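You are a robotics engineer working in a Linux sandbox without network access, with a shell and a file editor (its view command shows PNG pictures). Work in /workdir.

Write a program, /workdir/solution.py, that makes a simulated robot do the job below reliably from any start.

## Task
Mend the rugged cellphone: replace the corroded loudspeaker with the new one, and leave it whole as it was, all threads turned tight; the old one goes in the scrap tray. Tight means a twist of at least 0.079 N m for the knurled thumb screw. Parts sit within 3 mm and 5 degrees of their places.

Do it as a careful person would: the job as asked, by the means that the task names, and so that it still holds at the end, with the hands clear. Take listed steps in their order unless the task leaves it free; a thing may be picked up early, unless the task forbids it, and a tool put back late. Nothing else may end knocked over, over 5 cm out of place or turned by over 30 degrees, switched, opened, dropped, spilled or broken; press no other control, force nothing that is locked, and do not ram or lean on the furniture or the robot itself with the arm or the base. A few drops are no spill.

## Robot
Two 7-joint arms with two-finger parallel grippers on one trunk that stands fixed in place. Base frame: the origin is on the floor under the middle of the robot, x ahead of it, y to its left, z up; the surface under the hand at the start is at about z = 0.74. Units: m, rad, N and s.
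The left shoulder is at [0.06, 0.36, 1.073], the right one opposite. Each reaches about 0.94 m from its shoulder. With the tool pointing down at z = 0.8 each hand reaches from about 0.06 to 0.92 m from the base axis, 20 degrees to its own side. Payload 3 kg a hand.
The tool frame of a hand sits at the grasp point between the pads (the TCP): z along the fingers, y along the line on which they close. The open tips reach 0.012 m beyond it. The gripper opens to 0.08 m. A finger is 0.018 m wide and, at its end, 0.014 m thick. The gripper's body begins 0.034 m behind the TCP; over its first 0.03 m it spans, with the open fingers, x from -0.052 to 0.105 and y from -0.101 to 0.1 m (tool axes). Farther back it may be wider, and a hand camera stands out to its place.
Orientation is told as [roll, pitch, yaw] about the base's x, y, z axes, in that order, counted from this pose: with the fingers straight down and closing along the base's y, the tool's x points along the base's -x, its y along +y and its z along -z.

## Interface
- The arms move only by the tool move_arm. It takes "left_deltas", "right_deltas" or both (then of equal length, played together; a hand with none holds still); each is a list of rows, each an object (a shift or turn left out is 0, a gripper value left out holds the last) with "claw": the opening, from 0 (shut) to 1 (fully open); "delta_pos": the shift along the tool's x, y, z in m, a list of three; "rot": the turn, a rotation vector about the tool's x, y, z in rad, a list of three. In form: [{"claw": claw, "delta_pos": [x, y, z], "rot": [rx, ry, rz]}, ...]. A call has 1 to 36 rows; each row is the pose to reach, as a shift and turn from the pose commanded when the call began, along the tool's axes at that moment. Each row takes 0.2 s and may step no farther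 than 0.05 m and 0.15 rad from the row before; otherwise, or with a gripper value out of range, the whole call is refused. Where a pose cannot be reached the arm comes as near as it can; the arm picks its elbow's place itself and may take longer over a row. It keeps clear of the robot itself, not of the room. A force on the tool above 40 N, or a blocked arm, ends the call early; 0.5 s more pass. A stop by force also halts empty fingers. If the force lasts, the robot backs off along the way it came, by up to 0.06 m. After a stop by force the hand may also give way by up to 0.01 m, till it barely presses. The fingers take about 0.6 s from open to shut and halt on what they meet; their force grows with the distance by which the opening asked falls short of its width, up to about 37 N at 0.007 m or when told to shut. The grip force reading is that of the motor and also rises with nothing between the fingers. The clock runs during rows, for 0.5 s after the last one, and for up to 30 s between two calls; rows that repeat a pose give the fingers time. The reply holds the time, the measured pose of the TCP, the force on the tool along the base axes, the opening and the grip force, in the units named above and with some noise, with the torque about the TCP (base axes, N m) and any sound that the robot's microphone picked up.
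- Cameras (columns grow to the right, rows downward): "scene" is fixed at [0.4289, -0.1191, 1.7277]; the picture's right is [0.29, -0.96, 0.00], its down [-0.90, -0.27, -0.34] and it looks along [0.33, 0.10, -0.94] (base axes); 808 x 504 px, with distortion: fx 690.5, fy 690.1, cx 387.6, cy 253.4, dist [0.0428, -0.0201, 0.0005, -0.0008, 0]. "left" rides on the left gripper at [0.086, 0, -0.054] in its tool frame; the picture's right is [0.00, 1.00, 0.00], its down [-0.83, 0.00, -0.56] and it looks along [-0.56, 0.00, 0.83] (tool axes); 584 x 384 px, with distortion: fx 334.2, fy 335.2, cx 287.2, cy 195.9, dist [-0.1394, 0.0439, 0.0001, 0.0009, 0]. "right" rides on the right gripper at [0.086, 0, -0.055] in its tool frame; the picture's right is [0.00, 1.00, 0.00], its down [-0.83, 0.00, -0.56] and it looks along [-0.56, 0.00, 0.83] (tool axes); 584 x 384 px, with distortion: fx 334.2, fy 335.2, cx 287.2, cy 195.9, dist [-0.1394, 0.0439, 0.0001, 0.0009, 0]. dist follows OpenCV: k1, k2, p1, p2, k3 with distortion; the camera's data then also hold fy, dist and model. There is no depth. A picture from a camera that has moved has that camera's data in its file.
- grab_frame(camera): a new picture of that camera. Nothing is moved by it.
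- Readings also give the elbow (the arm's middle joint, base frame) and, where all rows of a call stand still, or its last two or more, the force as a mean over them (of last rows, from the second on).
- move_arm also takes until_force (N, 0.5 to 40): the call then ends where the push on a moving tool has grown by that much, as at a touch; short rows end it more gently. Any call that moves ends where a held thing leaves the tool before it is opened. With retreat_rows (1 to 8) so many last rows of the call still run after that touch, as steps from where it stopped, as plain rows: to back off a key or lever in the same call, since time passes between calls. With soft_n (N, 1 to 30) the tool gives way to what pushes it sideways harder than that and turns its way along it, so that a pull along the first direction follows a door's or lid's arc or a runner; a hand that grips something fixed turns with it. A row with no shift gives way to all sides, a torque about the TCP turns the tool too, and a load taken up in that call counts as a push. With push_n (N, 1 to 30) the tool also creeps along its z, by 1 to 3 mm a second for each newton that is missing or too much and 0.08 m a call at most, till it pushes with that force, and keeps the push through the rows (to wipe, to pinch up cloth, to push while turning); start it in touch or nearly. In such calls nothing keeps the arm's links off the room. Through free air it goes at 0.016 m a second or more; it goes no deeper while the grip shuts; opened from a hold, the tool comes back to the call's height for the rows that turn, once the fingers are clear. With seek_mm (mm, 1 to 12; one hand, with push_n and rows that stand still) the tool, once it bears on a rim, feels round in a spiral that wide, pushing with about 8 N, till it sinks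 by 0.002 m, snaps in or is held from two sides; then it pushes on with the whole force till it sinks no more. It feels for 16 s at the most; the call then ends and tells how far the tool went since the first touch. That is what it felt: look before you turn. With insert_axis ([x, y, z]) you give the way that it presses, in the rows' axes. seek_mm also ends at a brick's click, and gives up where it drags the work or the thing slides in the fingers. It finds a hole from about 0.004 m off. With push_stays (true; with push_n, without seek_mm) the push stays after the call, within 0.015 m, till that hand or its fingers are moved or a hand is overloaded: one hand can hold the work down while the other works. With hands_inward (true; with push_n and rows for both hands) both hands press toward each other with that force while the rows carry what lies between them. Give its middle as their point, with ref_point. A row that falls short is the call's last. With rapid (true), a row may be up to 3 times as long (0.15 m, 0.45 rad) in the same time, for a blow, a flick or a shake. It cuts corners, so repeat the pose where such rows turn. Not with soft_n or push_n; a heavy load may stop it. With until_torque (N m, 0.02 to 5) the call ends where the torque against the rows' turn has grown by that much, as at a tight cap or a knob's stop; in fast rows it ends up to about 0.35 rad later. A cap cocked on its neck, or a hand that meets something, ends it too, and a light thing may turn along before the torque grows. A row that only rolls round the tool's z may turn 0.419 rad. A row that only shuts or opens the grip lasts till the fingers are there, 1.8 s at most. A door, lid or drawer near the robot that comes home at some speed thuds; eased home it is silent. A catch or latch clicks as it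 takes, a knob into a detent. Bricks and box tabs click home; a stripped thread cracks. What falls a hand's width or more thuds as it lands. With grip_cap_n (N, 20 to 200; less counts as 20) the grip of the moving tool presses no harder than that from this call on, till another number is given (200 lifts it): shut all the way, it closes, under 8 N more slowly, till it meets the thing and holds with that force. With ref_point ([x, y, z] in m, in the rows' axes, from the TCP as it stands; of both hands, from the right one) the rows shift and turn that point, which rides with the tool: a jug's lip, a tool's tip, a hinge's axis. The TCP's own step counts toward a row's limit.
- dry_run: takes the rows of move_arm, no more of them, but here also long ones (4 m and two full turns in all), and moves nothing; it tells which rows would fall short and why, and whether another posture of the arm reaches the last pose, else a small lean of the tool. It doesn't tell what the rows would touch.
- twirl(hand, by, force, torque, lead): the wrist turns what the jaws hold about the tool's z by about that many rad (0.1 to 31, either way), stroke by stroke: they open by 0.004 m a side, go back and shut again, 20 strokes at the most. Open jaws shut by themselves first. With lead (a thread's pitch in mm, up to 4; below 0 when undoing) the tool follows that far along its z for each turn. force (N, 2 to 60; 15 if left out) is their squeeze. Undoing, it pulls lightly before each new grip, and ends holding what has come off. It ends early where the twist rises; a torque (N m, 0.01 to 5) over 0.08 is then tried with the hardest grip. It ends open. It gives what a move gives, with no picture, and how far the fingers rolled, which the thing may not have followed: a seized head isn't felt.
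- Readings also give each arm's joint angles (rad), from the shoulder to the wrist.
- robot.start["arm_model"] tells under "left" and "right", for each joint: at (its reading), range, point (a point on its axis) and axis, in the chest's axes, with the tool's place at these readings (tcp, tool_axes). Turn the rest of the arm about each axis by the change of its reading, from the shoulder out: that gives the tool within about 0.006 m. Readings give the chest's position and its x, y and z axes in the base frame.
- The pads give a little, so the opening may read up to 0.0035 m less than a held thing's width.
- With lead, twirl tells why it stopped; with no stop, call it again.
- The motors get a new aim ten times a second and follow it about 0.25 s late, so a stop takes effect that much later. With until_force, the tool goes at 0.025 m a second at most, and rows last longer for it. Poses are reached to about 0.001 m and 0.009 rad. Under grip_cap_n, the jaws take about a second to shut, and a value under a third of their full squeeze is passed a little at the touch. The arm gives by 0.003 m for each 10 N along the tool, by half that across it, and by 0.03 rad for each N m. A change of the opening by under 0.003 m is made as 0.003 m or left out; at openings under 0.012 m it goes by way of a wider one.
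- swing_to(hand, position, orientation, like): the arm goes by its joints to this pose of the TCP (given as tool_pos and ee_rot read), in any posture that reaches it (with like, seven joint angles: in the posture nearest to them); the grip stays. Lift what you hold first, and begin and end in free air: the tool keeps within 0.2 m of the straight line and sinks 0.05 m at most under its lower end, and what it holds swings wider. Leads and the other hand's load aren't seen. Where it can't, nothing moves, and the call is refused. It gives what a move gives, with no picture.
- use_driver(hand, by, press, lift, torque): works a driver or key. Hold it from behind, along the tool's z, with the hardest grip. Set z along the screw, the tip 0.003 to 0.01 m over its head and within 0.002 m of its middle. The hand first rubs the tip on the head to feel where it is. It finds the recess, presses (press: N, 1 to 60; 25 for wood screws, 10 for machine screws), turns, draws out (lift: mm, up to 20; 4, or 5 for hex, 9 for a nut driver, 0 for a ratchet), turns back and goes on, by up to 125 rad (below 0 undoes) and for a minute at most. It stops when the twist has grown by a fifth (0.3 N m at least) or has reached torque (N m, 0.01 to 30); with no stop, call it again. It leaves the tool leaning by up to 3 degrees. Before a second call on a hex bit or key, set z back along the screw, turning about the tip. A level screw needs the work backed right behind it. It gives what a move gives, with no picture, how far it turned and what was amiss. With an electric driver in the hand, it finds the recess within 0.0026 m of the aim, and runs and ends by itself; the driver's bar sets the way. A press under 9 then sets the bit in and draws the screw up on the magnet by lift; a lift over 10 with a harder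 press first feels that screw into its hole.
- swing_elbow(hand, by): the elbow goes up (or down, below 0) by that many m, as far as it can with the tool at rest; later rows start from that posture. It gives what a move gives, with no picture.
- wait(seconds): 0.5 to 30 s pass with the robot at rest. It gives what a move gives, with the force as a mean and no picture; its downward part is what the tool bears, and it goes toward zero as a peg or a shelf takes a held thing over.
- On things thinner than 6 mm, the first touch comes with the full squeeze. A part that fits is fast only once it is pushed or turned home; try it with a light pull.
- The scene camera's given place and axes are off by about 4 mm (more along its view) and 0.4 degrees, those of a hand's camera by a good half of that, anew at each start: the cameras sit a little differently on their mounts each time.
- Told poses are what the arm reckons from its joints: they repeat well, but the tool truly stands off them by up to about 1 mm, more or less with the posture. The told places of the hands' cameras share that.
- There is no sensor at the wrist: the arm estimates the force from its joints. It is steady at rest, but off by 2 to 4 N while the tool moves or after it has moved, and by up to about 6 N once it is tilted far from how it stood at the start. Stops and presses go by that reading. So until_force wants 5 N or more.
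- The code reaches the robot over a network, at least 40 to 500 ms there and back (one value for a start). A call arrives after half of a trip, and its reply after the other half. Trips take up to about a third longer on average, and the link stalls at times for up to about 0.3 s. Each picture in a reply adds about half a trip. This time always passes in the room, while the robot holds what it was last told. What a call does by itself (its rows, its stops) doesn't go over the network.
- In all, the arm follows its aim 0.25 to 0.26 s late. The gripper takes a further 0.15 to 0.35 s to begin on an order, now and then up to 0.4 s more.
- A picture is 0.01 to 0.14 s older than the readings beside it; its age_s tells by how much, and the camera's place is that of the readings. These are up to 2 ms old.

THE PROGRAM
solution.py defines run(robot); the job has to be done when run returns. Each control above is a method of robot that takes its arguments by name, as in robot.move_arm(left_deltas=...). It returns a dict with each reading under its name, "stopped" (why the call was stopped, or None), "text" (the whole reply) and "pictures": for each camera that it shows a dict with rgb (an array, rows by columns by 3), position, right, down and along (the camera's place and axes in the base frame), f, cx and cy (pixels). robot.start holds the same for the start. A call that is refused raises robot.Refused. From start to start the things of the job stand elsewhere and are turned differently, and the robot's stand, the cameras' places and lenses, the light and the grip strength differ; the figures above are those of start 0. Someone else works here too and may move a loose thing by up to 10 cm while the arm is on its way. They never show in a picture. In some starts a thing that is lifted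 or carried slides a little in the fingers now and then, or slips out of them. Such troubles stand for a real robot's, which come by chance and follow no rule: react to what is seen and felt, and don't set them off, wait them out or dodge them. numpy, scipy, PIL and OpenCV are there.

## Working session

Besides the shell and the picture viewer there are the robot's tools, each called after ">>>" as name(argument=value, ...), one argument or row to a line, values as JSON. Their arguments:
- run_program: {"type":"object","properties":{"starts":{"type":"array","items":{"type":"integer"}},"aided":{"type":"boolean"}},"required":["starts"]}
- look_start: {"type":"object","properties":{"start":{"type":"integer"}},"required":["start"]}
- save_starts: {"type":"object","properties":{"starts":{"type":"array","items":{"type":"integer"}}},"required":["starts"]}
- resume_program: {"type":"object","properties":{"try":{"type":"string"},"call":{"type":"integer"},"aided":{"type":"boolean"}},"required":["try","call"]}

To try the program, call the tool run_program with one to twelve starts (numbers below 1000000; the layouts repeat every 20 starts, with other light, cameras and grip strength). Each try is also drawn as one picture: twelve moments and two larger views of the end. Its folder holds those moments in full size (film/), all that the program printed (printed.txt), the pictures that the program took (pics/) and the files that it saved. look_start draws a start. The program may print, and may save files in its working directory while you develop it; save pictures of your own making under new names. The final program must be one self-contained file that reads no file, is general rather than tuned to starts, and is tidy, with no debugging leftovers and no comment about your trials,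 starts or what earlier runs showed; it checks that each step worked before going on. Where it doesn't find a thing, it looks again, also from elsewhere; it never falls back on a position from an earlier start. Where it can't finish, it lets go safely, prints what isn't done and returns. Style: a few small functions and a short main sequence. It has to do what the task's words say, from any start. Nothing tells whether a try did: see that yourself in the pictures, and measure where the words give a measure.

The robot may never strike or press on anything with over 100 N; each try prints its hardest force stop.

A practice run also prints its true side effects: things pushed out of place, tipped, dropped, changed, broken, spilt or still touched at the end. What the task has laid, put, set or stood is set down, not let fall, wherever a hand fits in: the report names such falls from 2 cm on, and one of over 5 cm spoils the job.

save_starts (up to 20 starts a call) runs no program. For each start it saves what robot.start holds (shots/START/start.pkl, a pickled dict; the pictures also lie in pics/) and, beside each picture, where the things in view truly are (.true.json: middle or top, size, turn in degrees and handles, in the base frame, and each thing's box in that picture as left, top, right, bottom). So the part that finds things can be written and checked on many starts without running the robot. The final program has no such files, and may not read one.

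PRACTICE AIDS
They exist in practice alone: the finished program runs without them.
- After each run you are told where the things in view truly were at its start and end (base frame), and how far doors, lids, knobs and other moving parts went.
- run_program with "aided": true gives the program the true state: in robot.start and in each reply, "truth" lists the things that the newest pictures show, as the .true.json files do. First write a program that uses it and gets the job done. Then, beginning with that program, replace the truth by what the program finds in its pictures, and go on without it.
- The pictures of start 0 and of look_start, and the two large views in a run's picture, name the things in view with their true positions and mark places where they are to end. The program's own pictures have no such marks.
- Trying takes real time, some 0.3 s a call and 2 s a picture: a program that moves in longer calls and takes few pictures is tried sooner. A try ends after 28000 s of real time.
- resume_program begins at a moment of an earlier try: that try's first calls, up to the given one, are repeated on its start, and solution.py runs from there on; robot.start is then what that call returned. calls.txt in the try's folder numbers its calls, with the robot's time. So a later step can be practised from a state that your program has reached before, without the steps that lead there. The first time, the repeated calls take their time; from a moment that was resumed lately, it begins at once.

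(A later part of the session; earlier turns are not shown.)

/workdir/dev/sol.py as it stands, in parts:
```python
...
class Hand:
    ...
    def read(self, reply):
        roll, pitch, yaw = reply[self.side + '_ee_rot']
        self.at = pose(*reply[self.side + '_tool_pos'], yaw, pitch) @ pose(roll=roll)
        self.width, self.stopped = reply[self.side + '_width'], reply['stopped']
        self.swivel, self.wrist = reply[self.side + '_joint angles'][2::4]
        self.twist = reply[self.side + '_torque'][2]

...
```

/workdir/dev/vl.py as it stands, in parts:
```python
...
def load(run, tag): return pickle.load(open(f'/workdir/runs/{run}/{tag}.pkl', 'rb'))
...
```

>>> run_program(
  starts=[168,169,170,171,172,173,174,175,176,177,178,179],
)

```text
start 168: the program ran to its end; ended at 1720 s after 523 calls; force stops 0; side effects: none; picture: runs/065_start168/film.png
truly, at the start (base frame, m): new loudspeaker middle [0.635, -0.104, 0.755], turned -95.0 degrees; yellow rear shell middle [0.608, 0.06, 0.771], turned -90.0 degrees; knurled thumb screw middle [0.608, 0.115, 0.782], turned -90.0 degrees; knurled thumb screw middle [0.608, 0.005, 0.782], turned -90.0 degrees; scrap tray top [0.538, -0.18, 0.744], turned -90.0 degrees; scrap tray middle [0.538, -0.18, 0.751], turned -90.0 degrees; spare part rest middle [0.635, -0.104, 0.746], turned -95.0 degrees; screw stand middle [0.688, 0.26, 0.746], turned -90.0 degrees; rugged cellphone middle [0.608, 0.06, 0.766], turned -90.0 degrees; leaflet middle [0.904, 0.094, 0.873], turned -93.0 degrees
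truly, at the end (base frame, m): yellow rear shell middle [0.608, 0.06, 0.771], turned -90.0 degrees; knurled thumb screw middle [0.608, 0.115, 0.782], turned -174.0 degrees; knurled thumb screw middle [0.608, 0.005, 0.782], turned -178.0 degrees; corroded loudspeaker middle [0.538, -0.18, 0.747], turned -180.0 degrees; scrap tray top [0.538, -0.18, 0.744], turned -90.0 degrees; scrap tray middle [0.538, -0.18, 0.751], turned -90.0 degrees; screw stand middle [0.687, 0.259, 0.746], turned -90.0 degrees; spare part rest middle [0.635, -0.104, 0.746], turned -95.0 degrees; clamp rest middle [0.603, 0.72, 0.746], turned -90.0 degrees; module board middle [0.603, -0.725, 0.746], turned -90.0 degrees; rugged cellphone middle [0.608, 0.06, 0.766], turned -90.0 degrees

start 169: the program ran to its end; ended at 1634 s after 524 calls; force stops 0; side effects: none; picture: runs/065_start169/film.png
truly, at the start (base frame, m): new loudspeaker middle [0.7, -0.186, 0.755], turned -89.0 degrees; yellow rear shell middle [0.608, 0.06, 0.771], turned -90.0 degrees; knurled thumb screw middle [0.608, 0.115, 0.782], turned -90.0 degrees; knurled thumb screw middle [0.608, 0.005, 0.782], turned -90.0 degrees; scrap tray top [0.578, -0.123, 0.744], turned -97.0 degrees; screw stand middle [0.688, 0.26, 0.746], turned -90.0 degrees; rugged cellphone middle [0.608, 0.06, 0.766], turned -90.0 degrees; leaflet middle [0.883, 0.137, 0.873], turned -85.0 degrees; scrap tray middle [0.578, -0.123, 0.751], turned -97.0 degrees; spare part rest middle [0.7, -0.186, 0.746], turned -89.0 degrees
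truly, at the end (base frame, m): yellow rear shell middle [0.608, 0.06, 0.771], turned -90.0 degrees; knurled thumb screw middle [0.608, 0.115, 0.782], turned -155.0 degrees; knurled thumb screw middle [0.608, 0.005, 0.782], turned -174.0 degrees; corroded loudspeaker middle [0.578, -0.123, 0.747], turned -7.0 degrees; scrap tray top [0.578, -0.123, 0.744], turned -97.0 degrees; screw stand middle [0.687, 0.259, 0.746], turned -91.0 degrees; scrap tray middle [0.578, -0.123, 0.751], turned -97.0 degrees; spare part rest middle [0.7, -0.186, 0.746], turned -89.0 degrees; module board middle [0.603, -0.725, 0.746], turned -90.0 degrees; rugged cellphone middle [0.608, 0.06, 0.766], turned -90.0 degrees

start 170: the program ran to its end; ended at 1653 s after 513 calls; force stops 0; side effects: none; picture: runs/065_start170/film.png
truly, at the start (base frame, m): new loudspeaker middle [0.752, -0.025, 0.755], turned -57.0 degrees; yellow rear shell middle [0.608, 0.11, 0.771], turned -90.0 degrees; knurled thumb screw middle [0.608, 0.165, 0.782], turned -90.0 degrees; knurled thumb screw middle [0.608, 0.055, 0.782], turned -90.0 degrees; scrap tray top [0.538, -0.13, 0.744], turned -90.0 degrees; rugged cellphone middle [0.608, 0.11, 0.766], turned -90.0 degrees; scrap tray middle [0.538, -0.13, 0.751], turned -90.0 degrees; screw stand middle [0.688, 0.31, 0.746], turned -90.0 degrees; spare part rest middle [0.752, -0.025, 0.746], turned -57.0 degrees
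truly, at the end (base frame, m): yellow rear shell middle [0.608, 0.11, 0.771], turned -91.0 degrees; knurled thumb screw middle [0.608, 0.165, 0.782], turned 30.0 degrees; knurled thumb screw middle [0.608, 0.055, 0.782], turned -179.0 degrees; corroded loudspeaker middle [0.539, -0.131, 0.747], turned 180.0 degrees; scrap tray top [0.538, -0.13, 0.744], turned -90.0 degrees; screw stand middle [0.688, 0.309, 0.746], turned -91.0 degrees; scrap tray middle [0.538, -0.13, 0.751], turned -90.0 degrees; rugged cellphone middle [0.608, 0.11, 0.766], turned -90.0 degrees; module board middle [0.603, -0.675, 0.746], turned -90.0 degrees

start 171: the program ran to its end; ended at 1598 s after 531 calls; force stops 0; side effects: none; picture: runs/065_start171/film.png
truly, at the start (base frame, m): new loudspeaker middle [0.847, -0.166, 0.755], turned -124.0 degrees; yellow rear shell middle [0.758, 0.06, 0.771], turned -90.0 degrees; knurled thumb screw middle [0.758, 0.115, 0.782], turned -90.0 degrees; knurled thumb screw middle [0.758, 0.005, 0.782], turned -90.0 degrees; scrap tray top [0.688, -0.18, 0.744], turned -90.0 degrees; scrap tray middle [0.688, -0.18, 0.751], turned -90.0 degrees; rugged cellphone middle [0.758, 0.06, 0.766], turned -90.0 degrees; spare part rest middle [0.847, -0.166, 0.746], turned -124.0 degrees; screw stand middle [0.838, 0.26, 0.746], turned -90.0 degrees
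truly, at the end (base frame, m): yellow rear shell middle [0.758, 0.059, 0.771], turned -90.0 degrees; knurled thumb screw middle [0.758, 0.115, 0.782], turned -158.0 degrees; knurled thumb screw middle [0.758, 0.005, 0.782], turned -158.0 degrees; corroded loudspeaker middle [0.688, -0.18, 0.747], turned 0.0 degrees; scrap tray top [0.688, -0.18, 0.744], turned -90.0 degrees; scrap tray middle [0.688, -0.18, 0.751], turned -90.0 degrees

start 172: the program ran to its end; ended at 1580 s after 513 calls; force stops 0; side effects: none; picture: runs/065_start172/film.png
truly, at the start (base frame, m): new loudspeaker middle [0.694, -0.214, 0.755], turned -61.0 degrees; yellow rear shell middle [0.658, 0.06, 0.771], turned -90.0 degrees; knurled thumb screw middle [0.658, 0.115, 0.782], turned -90.0 degrees; knurled thumb screw middle [0.658, 0.005, 0.782], turned -90.0 degrees; scrap tray top [0.588, -0.18, 0.744], turned -90.0 degrees; scrap tray middle [0.588, -0.18, 0.751], turned -90.0 degrees; screw stand middle [0.738, 0.26, 0.746], turned -90.0 degrees; spare part rest middle [0.694, -0.214, 0.746], turned -61.0 degrees; rugged cellphone middle [0.658, 0.06, 0.766], turned -90.0 degrees
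truly, at the end (base frame, m): yellow rear shell middle [0.658, 0.06, 0.771], turned -90.0 degrees; knurled thumb screw middle [0.658, 0.115, 0.782], turned -178.0 degrees; knurled thumb screw middle [0.658, 0.005, 0.782], turned -172.0 degrees; corroded loudspeaker middle [0.589, -0.181, 0.747], turned 0.0 degrees; scrap tray top [0.588, -0.18, 0.744], turned -90.0 degrees; scrap tray middle [0.588, -0.18, 0.751], turned -90.0 degrees; spare part rest middle [0.694, -0.214, 0.746], turned -61.0 degrees; screw stand middle [0.738, 0.26, 0.746], turned -90.0 degrees

start 173: the program ran to its end; ended at 1744 s after 521 calls; force stops 0; side effects: none; picture: runs/065_start173/film.png
truly, at the start (base frame, m): new loudspeaker middle [0.692, -0.131, 0.755], turned -94.0 degrees; yellow rear shell middle [0.608, 0.11, 0.771], turned -90.0 degrees; knurled thumb screw middle [0.608, 0.165, 0.782], turned -90.0 degrees; knurled thumb screw middle [0.608, 0.055, 0.782], turned -90.0 degrees; scrap tray top [0.561, -0.072, 0.744], turned -133.0 degrees; scrap tray middle [0.561, -0.072, 0.751], turned -133.0 degrees; spare part rest middle [0.692, -0.131, 0.746], turned -94.0 degrees; rugged cellphone middle [0.608, 0.11, 0.766], turned -90.0 degrees; screw stand middle [0.688, 0.31, 0.746], turned -90.0 degrees
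truly, at the end (base frame, m): yellow rear shell middle [0.608, 0.11, 0.771], turned -91.0 degrees; knurled thumb screw middle [0.608, 0.165, 0.782], turned 175.0 degrees; knurled thumb screw middle [0.608, 0.055, 0.782], turned -178.0 degrees; corroded loudspeaker middle [0.561, -0.072, 0.747], turned -43.0 degrees; scrap tray top [0.561, -0.072, 0.744], turned -133.0 degrees; screw stand middle [0.688, 0.309, 0.746], turned -90.0 degrees; module board middle [0.603, -0.675, 0.746], turned -90.0 degrees; rugged cellphone middle [0.608, 0.11, 0.766], turned -90.0 degrees; scrap tray middle [0.561, -0.072, 0.751], turned -133.0 degrees; spare part rest middle [0.692, -0.131, 0.746], turned -94.0 degrees

start 174: the program ran to its end; ended at 1571 s after 508 calls; force stops 0; side effects: none; picture: runs/065_start174/film.png
truly, at the start (base frame, m): new loudspeaker middle [0.753, -0.029, 0.755], turned -109.0 degrees; yellow rear shell middle [0.608, 0.06, 0.771], turned -90.0 degrees; knurled thumb screw middle [0.608, 0.115, 0.782], turned -90.0 degrees; knurled thumb screw middle [0.608, 0.005, 0.782], turned -90.0 degrees; scrap tray top [0.56, -0.104, 0.744], turned -170.0 degrees; screw stand middle [0.688, 0.26, 0.746], turned -90.0 degrees; rugged cellphone middle [0.608, 0.06, 0.766], turned -90.0 degrees; scrap tray middle [0.56, -0.104, 0.751], turned -170.0 degrees; spare part rest middle [0.753, -0.029, 0.746], turned -109.0 degrees
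truly, at the end (base frame, m): yellow rear shell middle [0.608, 0.06, 0.771], turned -91.0 degrees; knurled thumb screw middle [0.608, 0.115, 0.782], turned -150.0 degrees; knurled thumb screw middle [0.608, 0.005, 0.782], turned -179.0 degrees; corroded loudspeaker middle [0.56, -0.105, 0.747], turned -80.0 degrees; scrap tray top [0.56, -0.104, 0.744], turned -170.0 degrees; screw stand middle [0.688, 0.26, 0.746], turned -90.0 degrees; scrap tray middle [0.56, -0.104, 0.751], turned -170.0 degrees; clamp rest middle [0.603, 0.72, 0.746], turned -90.0 degrees; module board middle [0.603, -0.725, 0.746], turned -90.0 degrees; rugged cellphone middle [0.608, 0.06, 0.766], turned -90.0 degrees

start 175: the program ran to its end; ended at 1603 s after 528 calls; force stops 0; side effects: none; picture: runs/065_start175/film.png
truly, at the start (base frame, m): new loudspeaker middle [0.72, 0.048, 0.755], turned -85.0 degrees; yellow rear shell middle [0.658, 0.21, 0.771], turned -90.0 degrees; knurled thumb screw middle [0.658, 0.265, 0.782], turned -90.0 degrees; knurled thumb screw middle [0.658, 0.155, 0.782], turned -90.0 degrees; scrap tray top [0.613, 0.042, 0.744], turned -98.0 degrees; rugged cellphone middle [0.658, 0.21, 0.766], turned -90.0 degrees; screw stand middle [0.738, 0.41, 0.746], turned -90.0 degrees; scrap tray middle [0.613, 0.042, 0.751], turned -98.0 degrees; spare part rest middle [0.72, 0.048, 0.746], turned -85.0 degrees
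truly, at the end (base frame, m): yellow rear shell middle [0.658, 0.21, 0.771], turned -90.0 degrees; knurled thumb screw middle [0.658, 0.265, 0.782], turned 2.0 degrees; knurled thumb screw middle [0.658, 0.155, 0.782], turned 178.0 degrees; corroded loudspeaker middle [0.614, 0.042, 0.747], turned -8.0 degrees; scrap tray top [0.613, 0.042, 0.744], turned -98.0 degrees; rugged cellphone middle [0.658, 0.21, 0.766], turned -90.0 degrees; module board middle [0.653, -0.575, 0.746], turned -90.0 degrees; screw stand middle [0.744, 0.407, 0.746], turned -97.0 degrees

start 176: the program ran to its end; ended at 1537 s after 513 calls; force stops 0; side effects: none; picture: runs/065_start176/film.png
truly, at the start (base frame, m): new loudspeaker middle [0.732, -0.062, 0.755], turned -85.0 degrees; yellow rear shell middle [0.658, 0.06, 0.771], turned -90.0 degrees; knurled thumb screw middle [0.658, 0.115, 0.782], turned -90.0 degrees; knurled thumb screw middle [0.658, 0.005, 0.782], turned -90.0 degrees; scrap tray top [0.588, -0.18, 0.744], turned -90.0 degrees; scrap tray middle [0.588, -0.18, 0.751], turned -90.0 degrees; rugged cellphone middle [0.658, 0.06, 0.766], turned -90.0 degrees; spare part rest middle [0.732, -0.062, 0.746], turned -85.0 degrees; screw stand middle [0.738, 0.26, 0.746], turned -90.0 degrees
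truly, at the end (base frame, m): yellow rear shell middle [0.658, 0.059, 0.771], turned -90.0 degrees; knurled thumb screw middle [0.658, 0.115, 0.782], turned -157.0 degrees; knurled thumb screw middle [0.658, 0.005, 0.782], turned -166.0 degrees; corroded loudspeaker middle [0.588, -0.18, 0.747], turned 0.0 degrees; scrap tray top [0.588, -0.18, 0.744], turned -90.0 degrees; scrap tray middle [0.588, -0.18, 0.751], turned -90.0 degrees; screw stand middle [0.738, 0.26, 0.746], turned -90.0 degrees

start 177: the program ran to its end; ended at 1758 s after 529 calls; force stops 0; side effects: none; picture: runs/065_start177/film.png
truly, at the start (base frame, m): new loudspeaker middle [0.633, -0.158, 0.755], turned -89.0 degrees; yellow rear shell middle [0.608, 0.11, 0.771], turned -90.0 degrees; knurled thumb screw middle [0.608, 0.165, 0.782], turned -90.0 degrees; knurled thumb screw middle [0.608, 0.055, 0.782], turned -90.0 degrees; scrap tray top [0.538, -0.13, 0.744], turned -90.0 degrees; spare part rest middle [0.633, -0.158, 0.746], turned -89.0 degrees; scrap tray middle [0.538, -0.13, 0.751], turned -90.0 degrees; screw stand middle [0.688, 0.31, 0.746], turned -90.0 degrees; rugged cellphone middle [0.608, 0.11, 0.766], turned -90.0 degrees; leaflet middle [0.881, 0.172, 0.873], turned -100.0 degrees
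truly, at the end (base frame, m): yellow rear shell middle [0.608, 0.11, 0.771], turned -90.0 degrees; knurled thumb screw middle [0.608, 0.165, 0.782], turned -179.0 degrees; knurled thumb screw middle [0.608, 0.055, 0.782], turned -176.0 degrees; corroded loudspeaker middle [0.538, -0.13, 0.747], turned 0.0 degrees; scrap tray top [0.538, -0.13, 0.744], turned -90.0 degrees; screw stand middle [0.688, 0.311, 0.746], turned -90.0 degrees; scrap tray middle [0.538, -0.13, 0.751], turned -90.0 degrees; spare part rest middle [0.633, -0.158, 0.746], turned -89.0 degrees; module board middle [0.603, -0.675, 0.746], turned -90.0 degrees; rugged cellphone middle [0.608, 0.11, 0.766], turned -90.0 degrees

start 178: the program ran to its end; ended at 1576 s after 528 calls; force stops 0; side effects: none; picture: runs/065_start178/film.png
truly, at the start (base frame, m): new loudspeaker middle [0.784, 0.036, 0.755], turned -95.0 degrees; yellow rear shell middle [0.708, 0.16, 0.771], turned -90.0 degrees; knurled thumb screw middle [0.708, 0.215, 0.782], turned -90.0 degrees; knurled thumb screw middle [0.708, 0.105, 0.782], turned -90.0 degrees; scrap tray top [0.67, 0.012, 0.744], turned 80.0 degrees; scrap tray middle [0.67, 0.012, 0.751], turned 80.0 degrees; rugged cellphone middle [0.708, 0.16, 0.766], turned -90.0 degrees; screw stand middle [0.788, 0.36, 0.746], turned -90.0 degrees
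truly, at the end (base frame, m): yellow rear shell middle [0.708, 0.16, 0.771], turned -90.0 degrees; knurled thumb screw middle [0.708, 0.215, 0.782], turned -156.0 degrees; knurled thumb screw middle [0.708, 0.105, 0.782], turned -176.0 degrees; corroded loudspeaker middle [0.671, 0.011, 0.747], turned -10.0 degrees; scrap tray top [0.67, 0.012, 0.744], turned 80.0 degrees; module board middle [0.703, -0.625, 0.746], turned -90.0 degrees; rugged cellphone middle [0.708, 0.16, 0.766], turned -90.0 degrees; screw stand middle [0.788, 0.359, 0.746], turned -90.0 degrees; black thumb nut middle [0.603, 0.736, 0.753], turned -90.0 degrees

start 179: the program ran to its end; ended at 1663 s after 513 calls; force stops 0; side effects: none; picture: runs/065_start179/film.png
truly, at the start (base frame, m): new loudspeaker middle [0.683, -0.061, 0.755], turned -84.0 degrees; yellow rear shell middle [0.608, 0.06, 0.771], turned -90.0 degrees; knurled thumb screw middle [0.608, 0.115, 0.782], turned -90.0 degrees; knurled thumb screw middle [0.608, 0.005, 0.782], turned -90.0 degrees; scrap tray top [0.567, -0.123, 0.744], turned 167.0 degrees; rugged cellphone middle [0.608, 0.06, 0.766], turned -90.0 degrees; screw stand middle [0.688, 0.26, 0.746], turned -90.0 degrees; scrap tray middle [0.567, -0.123, 0.751], turned 167.0 degrees; spare part rest middle [0.683, -0.061, 0.746], turned -84.0 degrees; leaflet middle [0.931, 0.01, 0.873], turned -95.0 degrees
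truly, at the end (base frame, m): yellow rear shell middle [0.608, 0.06, 0.771], turned -90.0 degrees; knurled thumb screw middle [0.608, 0.115, 0.782], turned -154.0 degrees; knurled thumb screw middle [0.608, 0.005, 0.782], turned -173.0 degrees; corroded loudspeaker middle [0.567, -0.124, 0.747], turned -103.0 degrees; scrap tray top [0.567, -0.123, 0.744], turned 167.0 degrees; screw stand middle [0.688, 0.261, 0.746], turned -90.0 degrees; scrap tray middle [0.567, -0.123, 0.751], turned 167.0 degrees; module board middle [0.603, -0.725, 0.746], turned -90.0 degrees; rugged cellphone middle [0.608, 0.06, 0.766], turned -90.0 degrees
```

```bash
cd /workdir/runs; for d in 065_start*; do echo "$d printed=[$(cat $d/printed.txt)] pics=$(ls $d/pics/*.png | wc -l)"; done; ls 065_start168 065_start168/film; ls 065_start168/pics | head -8; cat ../dev/pv.py; cmp ../solution.py ../dev/sol.py && echo same
```

```text
065_start168 printed=[] pics=124
065_start169 printed=[] pics=123
065_start170 printed=[] pics=118
065_start171 printed=[] pics=124
065_start172 printed=[] pics=118
065_start173 printed=[] pics=121
065_start174 printed=[] pics=118
065_start175 printed=[] pics=125
065_start176 printed=[] pics=119
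065_start177 printed=[] pics=122
065_start178 printed=[] pics=125
065_start179 printed=[] pics=119
065_start168:
calls.txt
film
film.png
pics
printed.txt
solution.py

065_start168/film:
00_0s.png
01_27s.png
02_53s.png
03_84s.png
04_171s.png
05_328s.png
06_566s.png
07_700s.png
08_862s.png
09_1144s.png
10_1414s.png
11_1720s.png
000_left.json
000_left.png
000_right.json
000_right.png
000_scene.json
000_scene.png
003_left.json
003_left.png
import sys, cv2, numpy as np, json
def sheet(run, names, cols=3, scale=0.8, out='/workdir/dev/a.png'):
    ims=[]
    for n in names:
        i=cv2.resize(cv2.imread(f'/workdir/runs/{run}/pics/{n}.png'),None,fx=scale,fy=scale,interpolation=cv2.INTER_AREA); cv2.putText(i,n,(4,14),0,0.5,(255,0,255),1); ims.append(i)
    while len(ims)%cols: ims.append(0*ims[0])
    cv2.imwrite(out,np.vstack([np.hstack(ims[i:i+cols]) for i in range(0,len(ims),cols)]))
if __name__=='__main__': sheet(sys.argv[1],[a+'_left' for a in sys.argv[3:]],out='/workdir/dev/'+sys.argv[2]+'.png')
same
```

View /workdir/runs/065_start175/film.png

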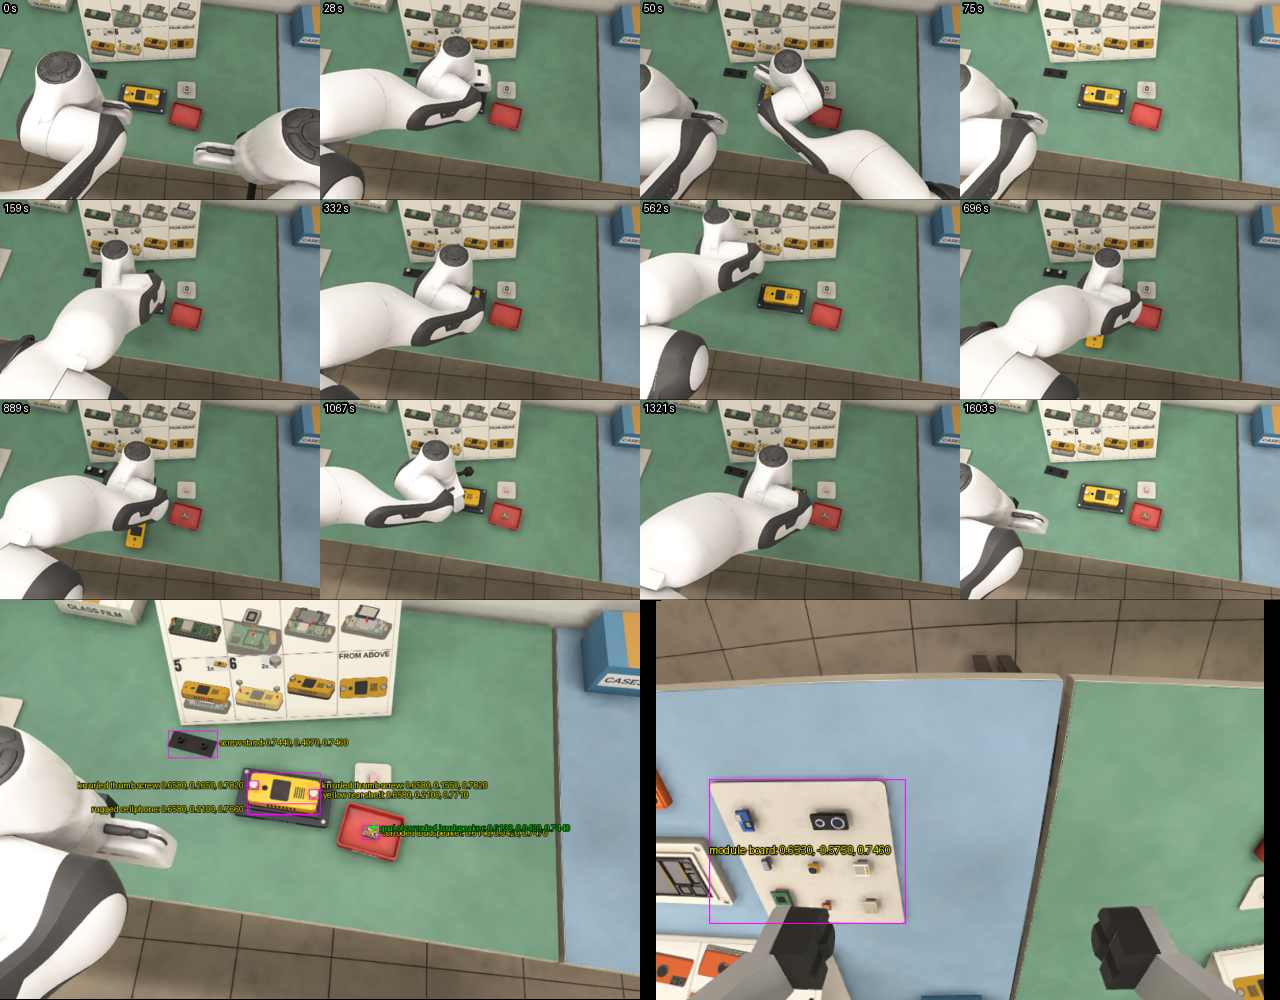

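```bash
cd /workdir/dev; export OMP_NUM_THREADS=1; cat ../runs/065_start175/pics/003_left.json | head -c 700; echo; cat > inner.py <<'E'
import sys, glob, json, cv2, numpy as np
def warp(f, x, y, z):
    c=json.load(open(f[:-4]+'.json')); im=cv2.imread(f)
    R=np.array([c['right'],c['down'],c['along']]).T; p=np.array(c['position'])
    if p[2]>0.93 or np.hypot(p[0]-x,p[1]-y)>0.14: return None
    u,v=np.meshgrid(np.arange(-0.066,0.066,0.0004),np.arange(-0.032,0.032,0.0004))
    P=np.dstack([x-v,y-u,z+0*u]); a=(P-p)@R; X,Y=a[...,0]/a[...,2],a[...,1]/a[...,2]
    k1,k2,p1,p2,k3=c['dist']; r=X*X+Y*Y; g=1+r*(k1+r*k2)
    U,V=c['f']*X*g+c['cx'],c['fy']*Y*g+c['cy']
    if ((U<0)|(U>583)|(V<0)|(V>383)).mean()>0.05: return None
    return cv2.remap(im,U.astype(np.float32),V.astype(np.float32),cv2.INTER_CUBIC)
def kinds(w):
    h=cv2.cvtColor(w[35:125,40:290],cv2.COLOR_BGR2HSV).astype(int)
    green=((h[...,0]>50)&(h[...,0]<95)&(h[...,1]>90)).mean(); yellow=((h[...,0]>12)&(h[...,0]<35)&(h[...,1]>130)).mean()
    return green,yellow
rows=[]
for spec in sys.argv[1:]:
    run,x,y=spec.split(':'); x,y=float(x),float(y)
    fs=sorted(glob.glob(f'/workdir/runs/{run}/pics/*_left.png')+glob.glob(f'/workdir/runs/{run}/pics/*_right.png'))
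    W=[(f,warp(f,x,y,0.768)) for f in fs]; W=[(f,w) for f,w in W if w is not None]; K=[kinds(w) for f,w in W]
    i=max(k for k in range(len(W)) if K[k][0]>0.25); j=max(k for k in range(len(W)) if K[k][1]<0.2)
    ims=[W[i][1],warp(W[j][0],x,y,0.776),warp(W[-1][0],x,y,0.785)]
    for im,n in zip(ims,(i,j,-1)): cv2.putText(im,run[-3:]+' '+W[n][0].split('/')[-1][:3],(3,13),0,0.45,(255,0,255),1)
    rows.append(np.hstack(ims))
h=(len(rows)+1)//2; rows+= [0*rows[0]]*(2*h-len(rows))
cv2.imwrite('/workdir/dev/a.png',np.hstack([np.vstack(rows[:h]),np.vstack(rows[h:])]))
E
python3 inner.py 065_start168:.608:.06 065_start169:.608:.06 065_start170:.608:.11 065_start171:.758:.06 065_start172:.658:.06 065_start173:.608:.11 065_start174:.608:.06 065_start175:.658:.21 065_start176:.658:.06 065_start177:.608:.11 065_start178:.708:.16 065_start179:.608:.06
```

```text
{"position": [0.4202, 0.1496, 1.1234], "right": [0.0021, 1.0, 0.0004], "down": [0.8275, -0.002, 0.5614], "along": [0.5614, -0.0009, -0.8275], "f": 334.2, "cx": 287.2, "cy": 195.9, "fy": 335.2, "dist": [-0.1394, 0.0439, 0.0001, 0.0009, 0], "model": "radial", "age_s": 0.043}
```

View /workdir/dev/a.png

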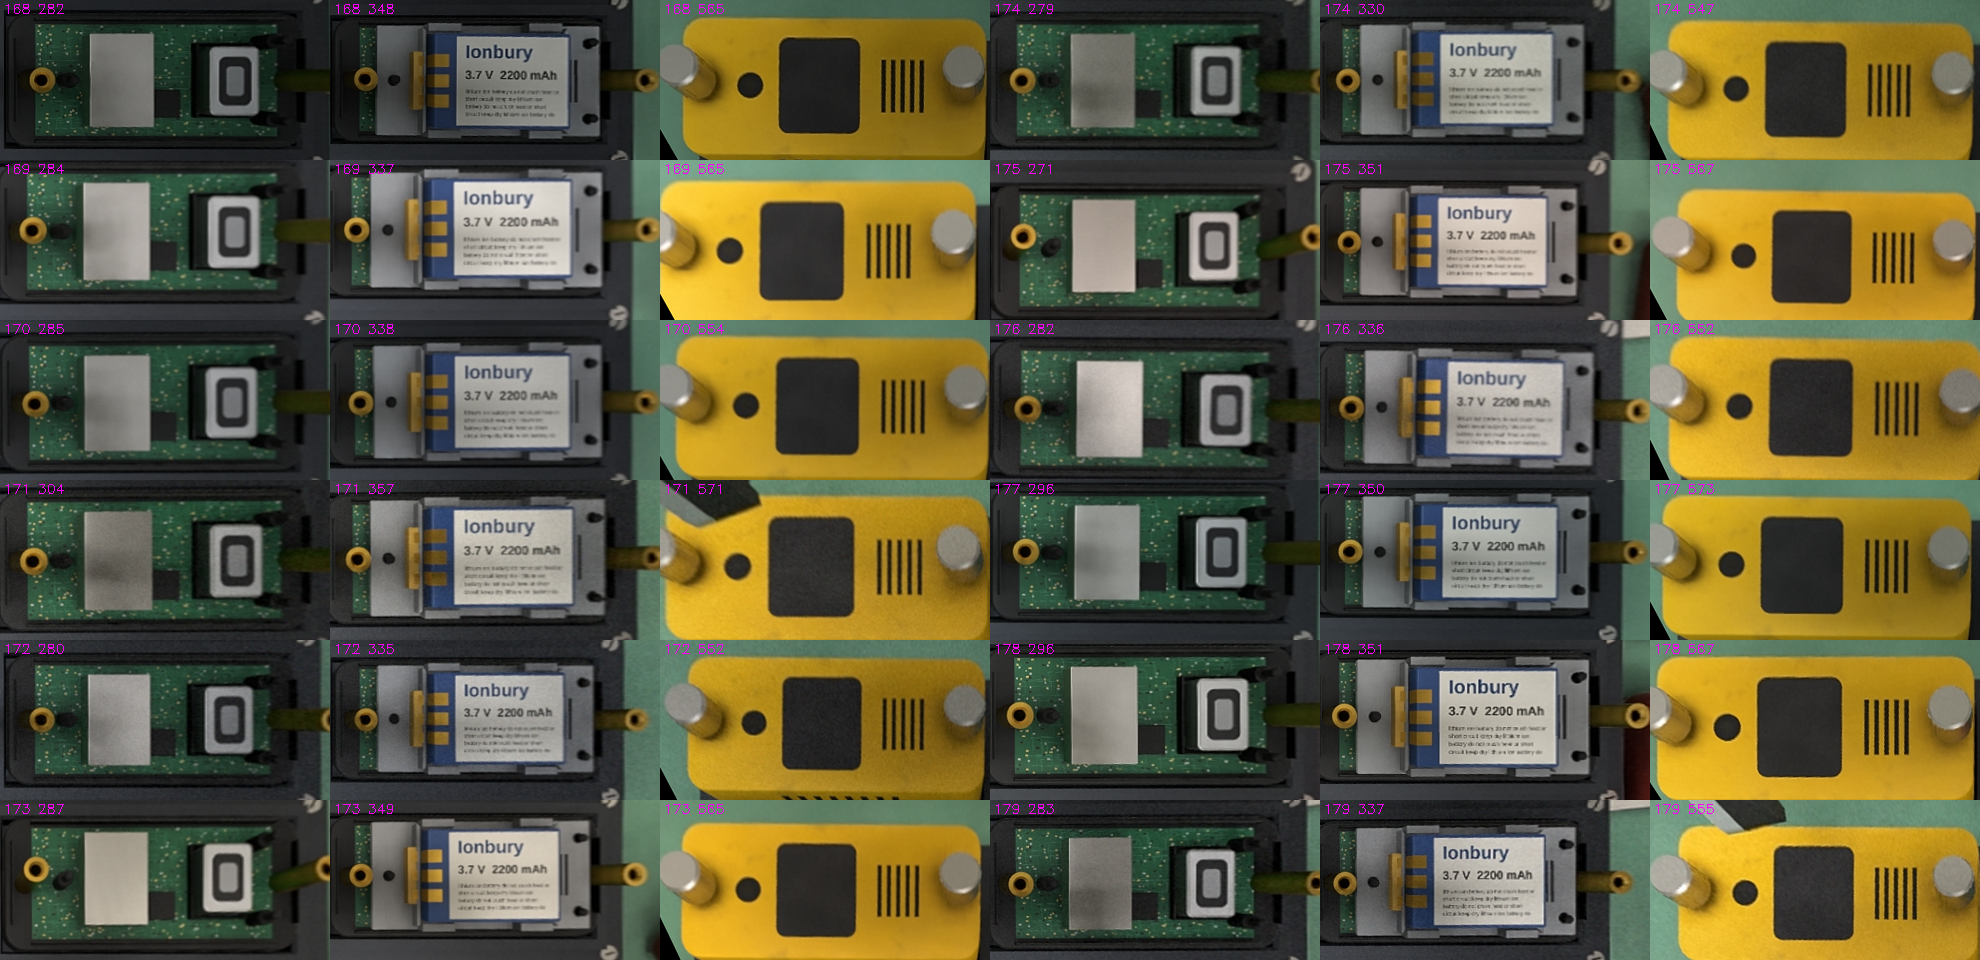

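```bash
cd /workdir/dev; cat > ex.py <<'E'
import glob, json, sys, numpy as np
for run in sys.argv[1:]:
    fs=sorted(glob.glob(f'/workdir/runs/{run}/pics/*.json'))
    L=[]
    for f in fs:
        n=f.split('/')[-1][:-5]
        if n.startswith('000'): continue
        c=json.load(open(f)); L.append((n,np.array(c['position']),np.degrees(np.arctan2(c['along'][1],c['along'][0]))))
    out=[]
    for a,b,c in zip(L,L[1:],L[2:]):
        d=(b[2]-a[2]+180)%360-180, (c[2]-b[2]+180)%360-180
        if abs(d[0]+34)<6 and abs(d[1]+34)<6 and abs(a[1][2]-c[1][2])<0.03: out.append(f"{a[0]},{b[0]},{c[0]}@({b[1][0]:.2f},{b[1][1]:.2f},{b[1][2]:.2f})")
    calls=open(f'/workdir/runs/{run}/calls.txt').read()
    print(run,len(L),'twirls',calls.count('twirl'),'searches',out)
E
python3 ex.py $(cd ../runs; ls -d 065_start*)
```

```text
065_start168 121 twirls 12 searches ['315_left,318_left,320_left@(0.40,-0.03,0.92)']
065_start169 120 twirls 12 searches ['343_left,345_left,347_left@(0.37,0.10,0.92)']
065_start170 115 twirls 12 searches []
065_start171 121 twirls 12 searches []
065_start172 115 twirls 12 searches []
065_start173 118 twirls 12 searches ['308_left,312_left,314_left@(0.50,0.11,0.92)']
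065_start174 115 twirls 12 searches []
065_start175 122 twirls 12 searches ['279_left,282_left,284_left@(0.55,0.36,0.92)']
065_start176 116 twirls 12 searches []
065_start177 119 twirls 12 searches ['205_left,207_left,209_left@(0.40,0.02,0.92)']
065_start178 122 twirls 12 searches []
065_start179 116 twirls 12 searches []
```

```bash
cd /workdir; cmp solution.py dev/sol.py && cmp solution.py runs/065_start179/solution.py && echo "final = tested"; grep -nE "open\(|pickle|truth|import |print\(" solution.py; head -5 runs/065_start175/calls.txt
```

```text
final = tested
6:from collections import namedtuple
7:from itertools import chain, product
9:import cv2
10:import numpy as np
11:from scipy.spatial.transform import Rotation
944:        print(f'Stopped, as {trouble}. Not done:', '; '.join(step[0] for step in steps))
951:        print(f'The hands may not be clear, as {trouble}.')
1 2.6 s move_arm
2 4.6 s move_arm
3 4.7 s grab_frame
4 8.0 s move_arm
5 8.1 s grab_frame
```

```bash
cd /workdir/dev; python3 - <<'E'
import glob, cv2, numpy as np
rows=[]
for run,n in (('168',315),('169',343),('173',308),('175',279),('177',205)):
    fs=sorted(glob.glob(f'/workdir/runs/065_start{run}/pics/*.png')); i=[k for k,f in enumerate(fs) if f.split('/')[-1].startswith(f'{n:03d}')][0]
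    ims=[]
    for k in (i-2,i-1,i+1,i+3,i+4):
        im=cv2.resize(cv2.imread(fs[k]),None,fx=0.62,fy=0.62,interpolation=cv2.INTER_AREA); cv2.putText(im,run+' '+fs[k].split('/')[-1][:3],(4,14),0,0.5,(255,0,255),1); ims.append(im)
    rows.append(np.hstack(ims))
cv2.imwrite('a.png',np.vstack(rows))
E
```

```text
(no output)
```

View /workdir/dev/a.png

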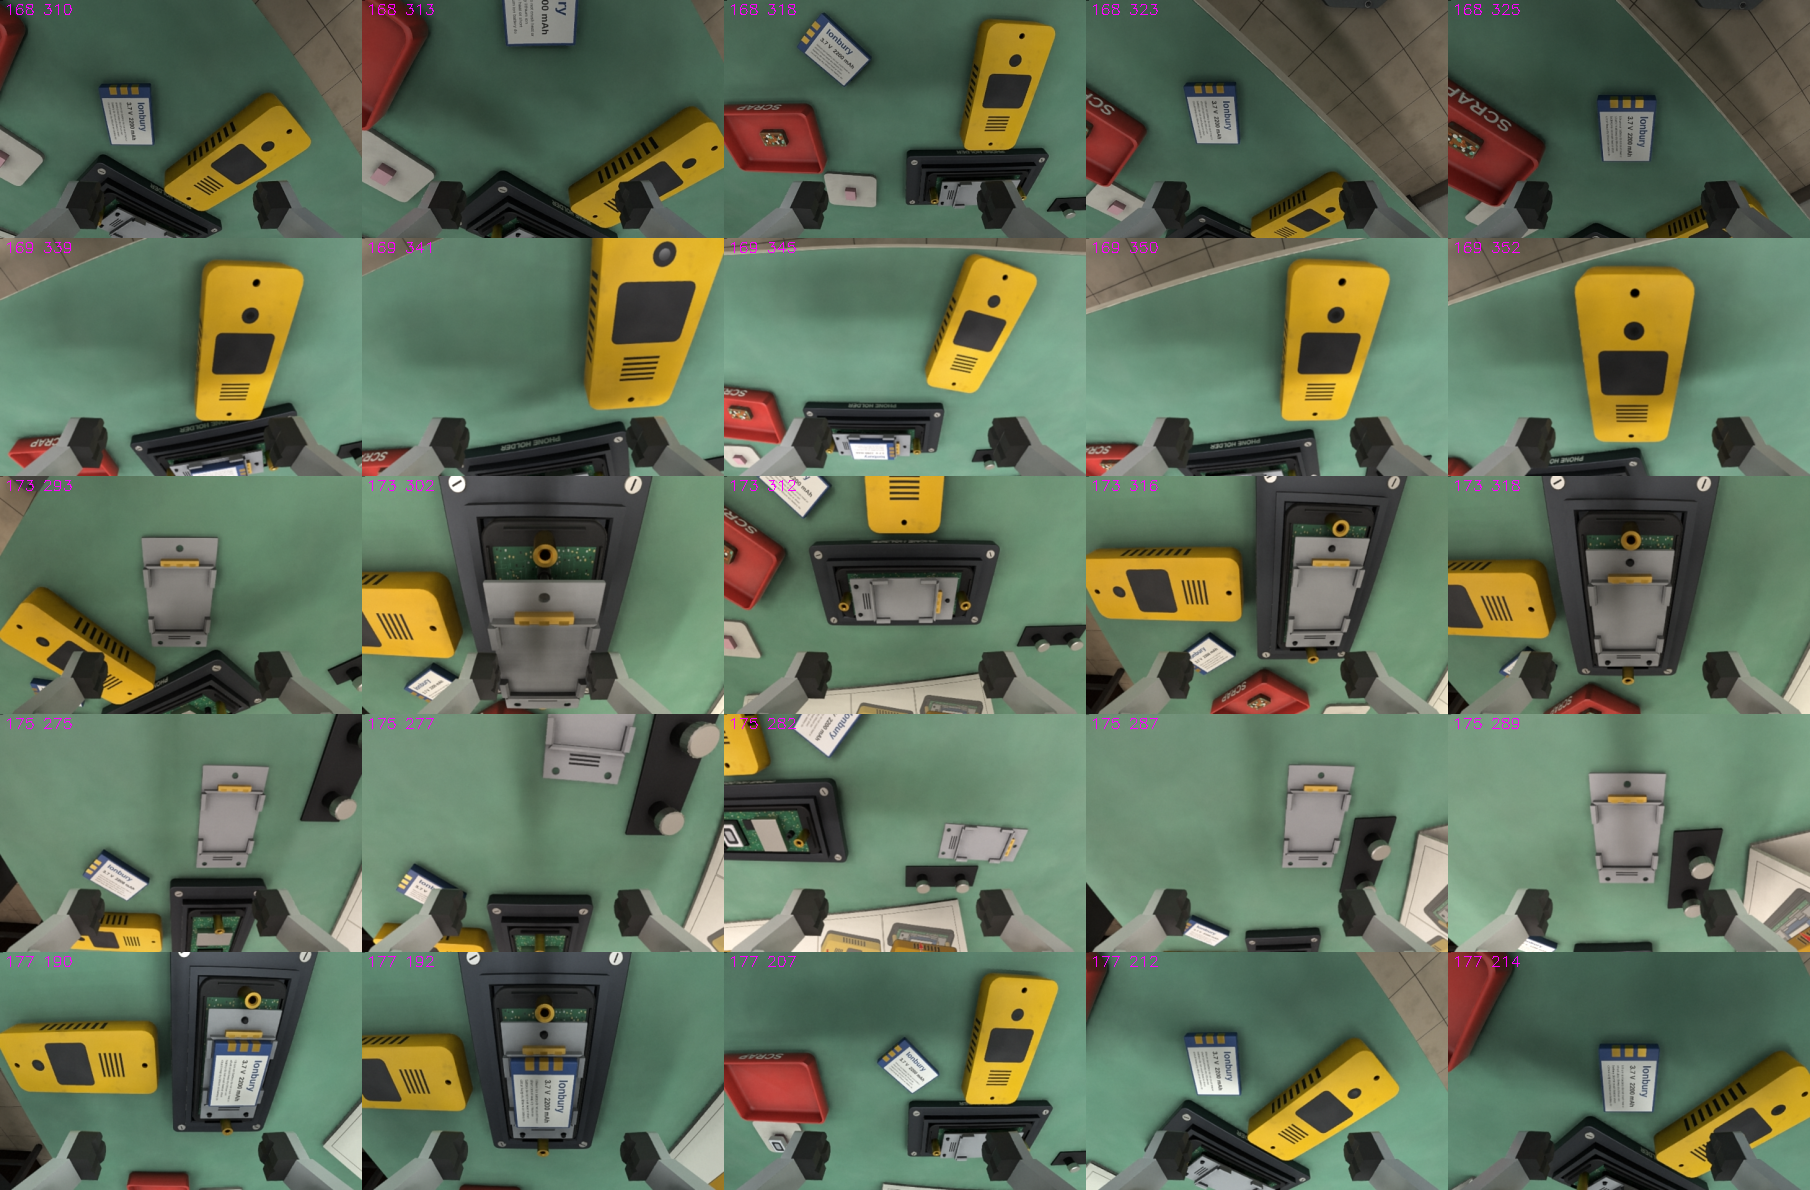

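```bash
cd /workdir/runs; for d in 044_start114 044_start118 056_start152 063_start156; do echo "$d: $(cut -c1-260 $d/printed.txt | head -2)"; done
```

```text
044_start114: Stopped, as the rear shell is nowhere to be seen. Not done: turn the lower thumb screw tight
044_start118: Stopped, as the inner frame is nowhere to be seen. Not done: take off the inner frame; scrap the old loudspeaker; fit the new loudspeaker; put back the inner frame; put back the battery; put back the rear shell; turn the upper thumb screw tight; turn the lower
056_start152: Stopped, as the lower thumb screw cannot be gripped. Not done: turn the lower thumb screw tight
calls 844 looks 206 t 2316.8
063_start156: Stopped, as the inner frame is nowhere to be seen. Not done: put back the inner frame; put back the battery; put back the rear shell; turn the upper thumb screw tight; turn the lower thumb screw tight
calls 290 looks 87 t 901.0
```

View /workdir/runs/044_start114/film.png

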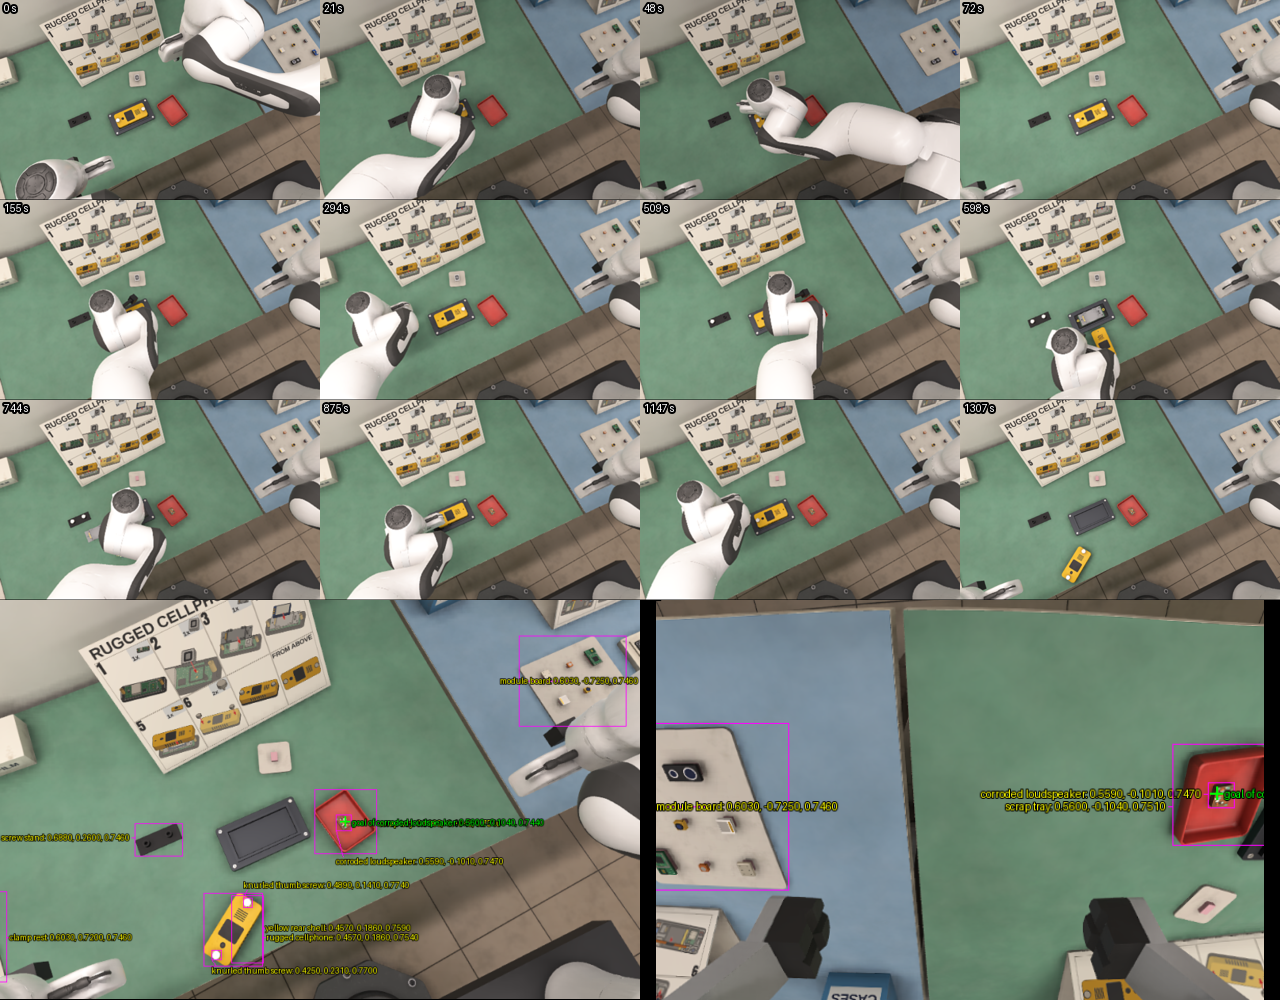

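View /workdir/runs/044_start118/film.png

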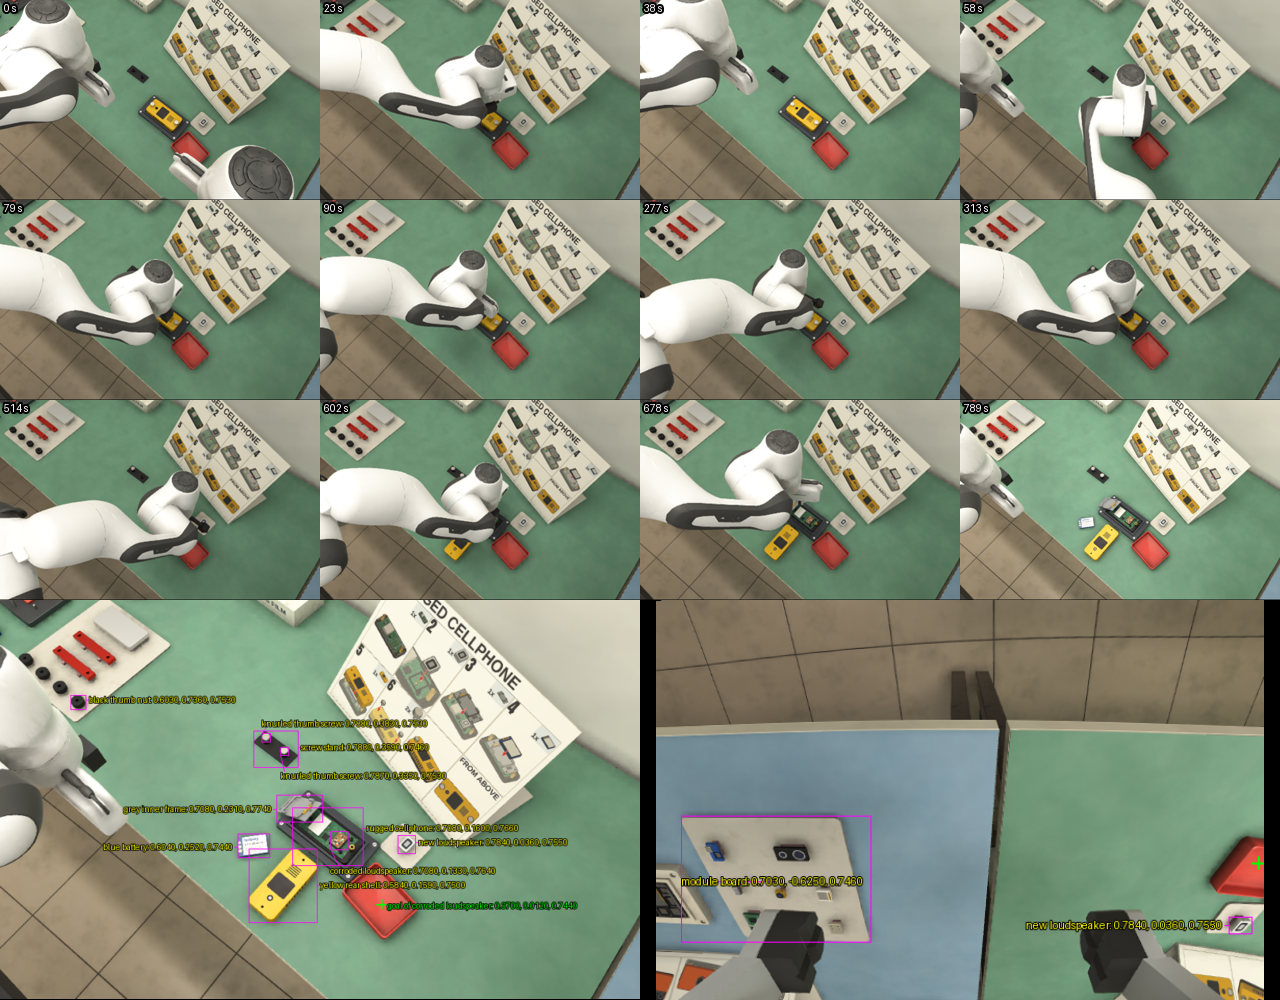

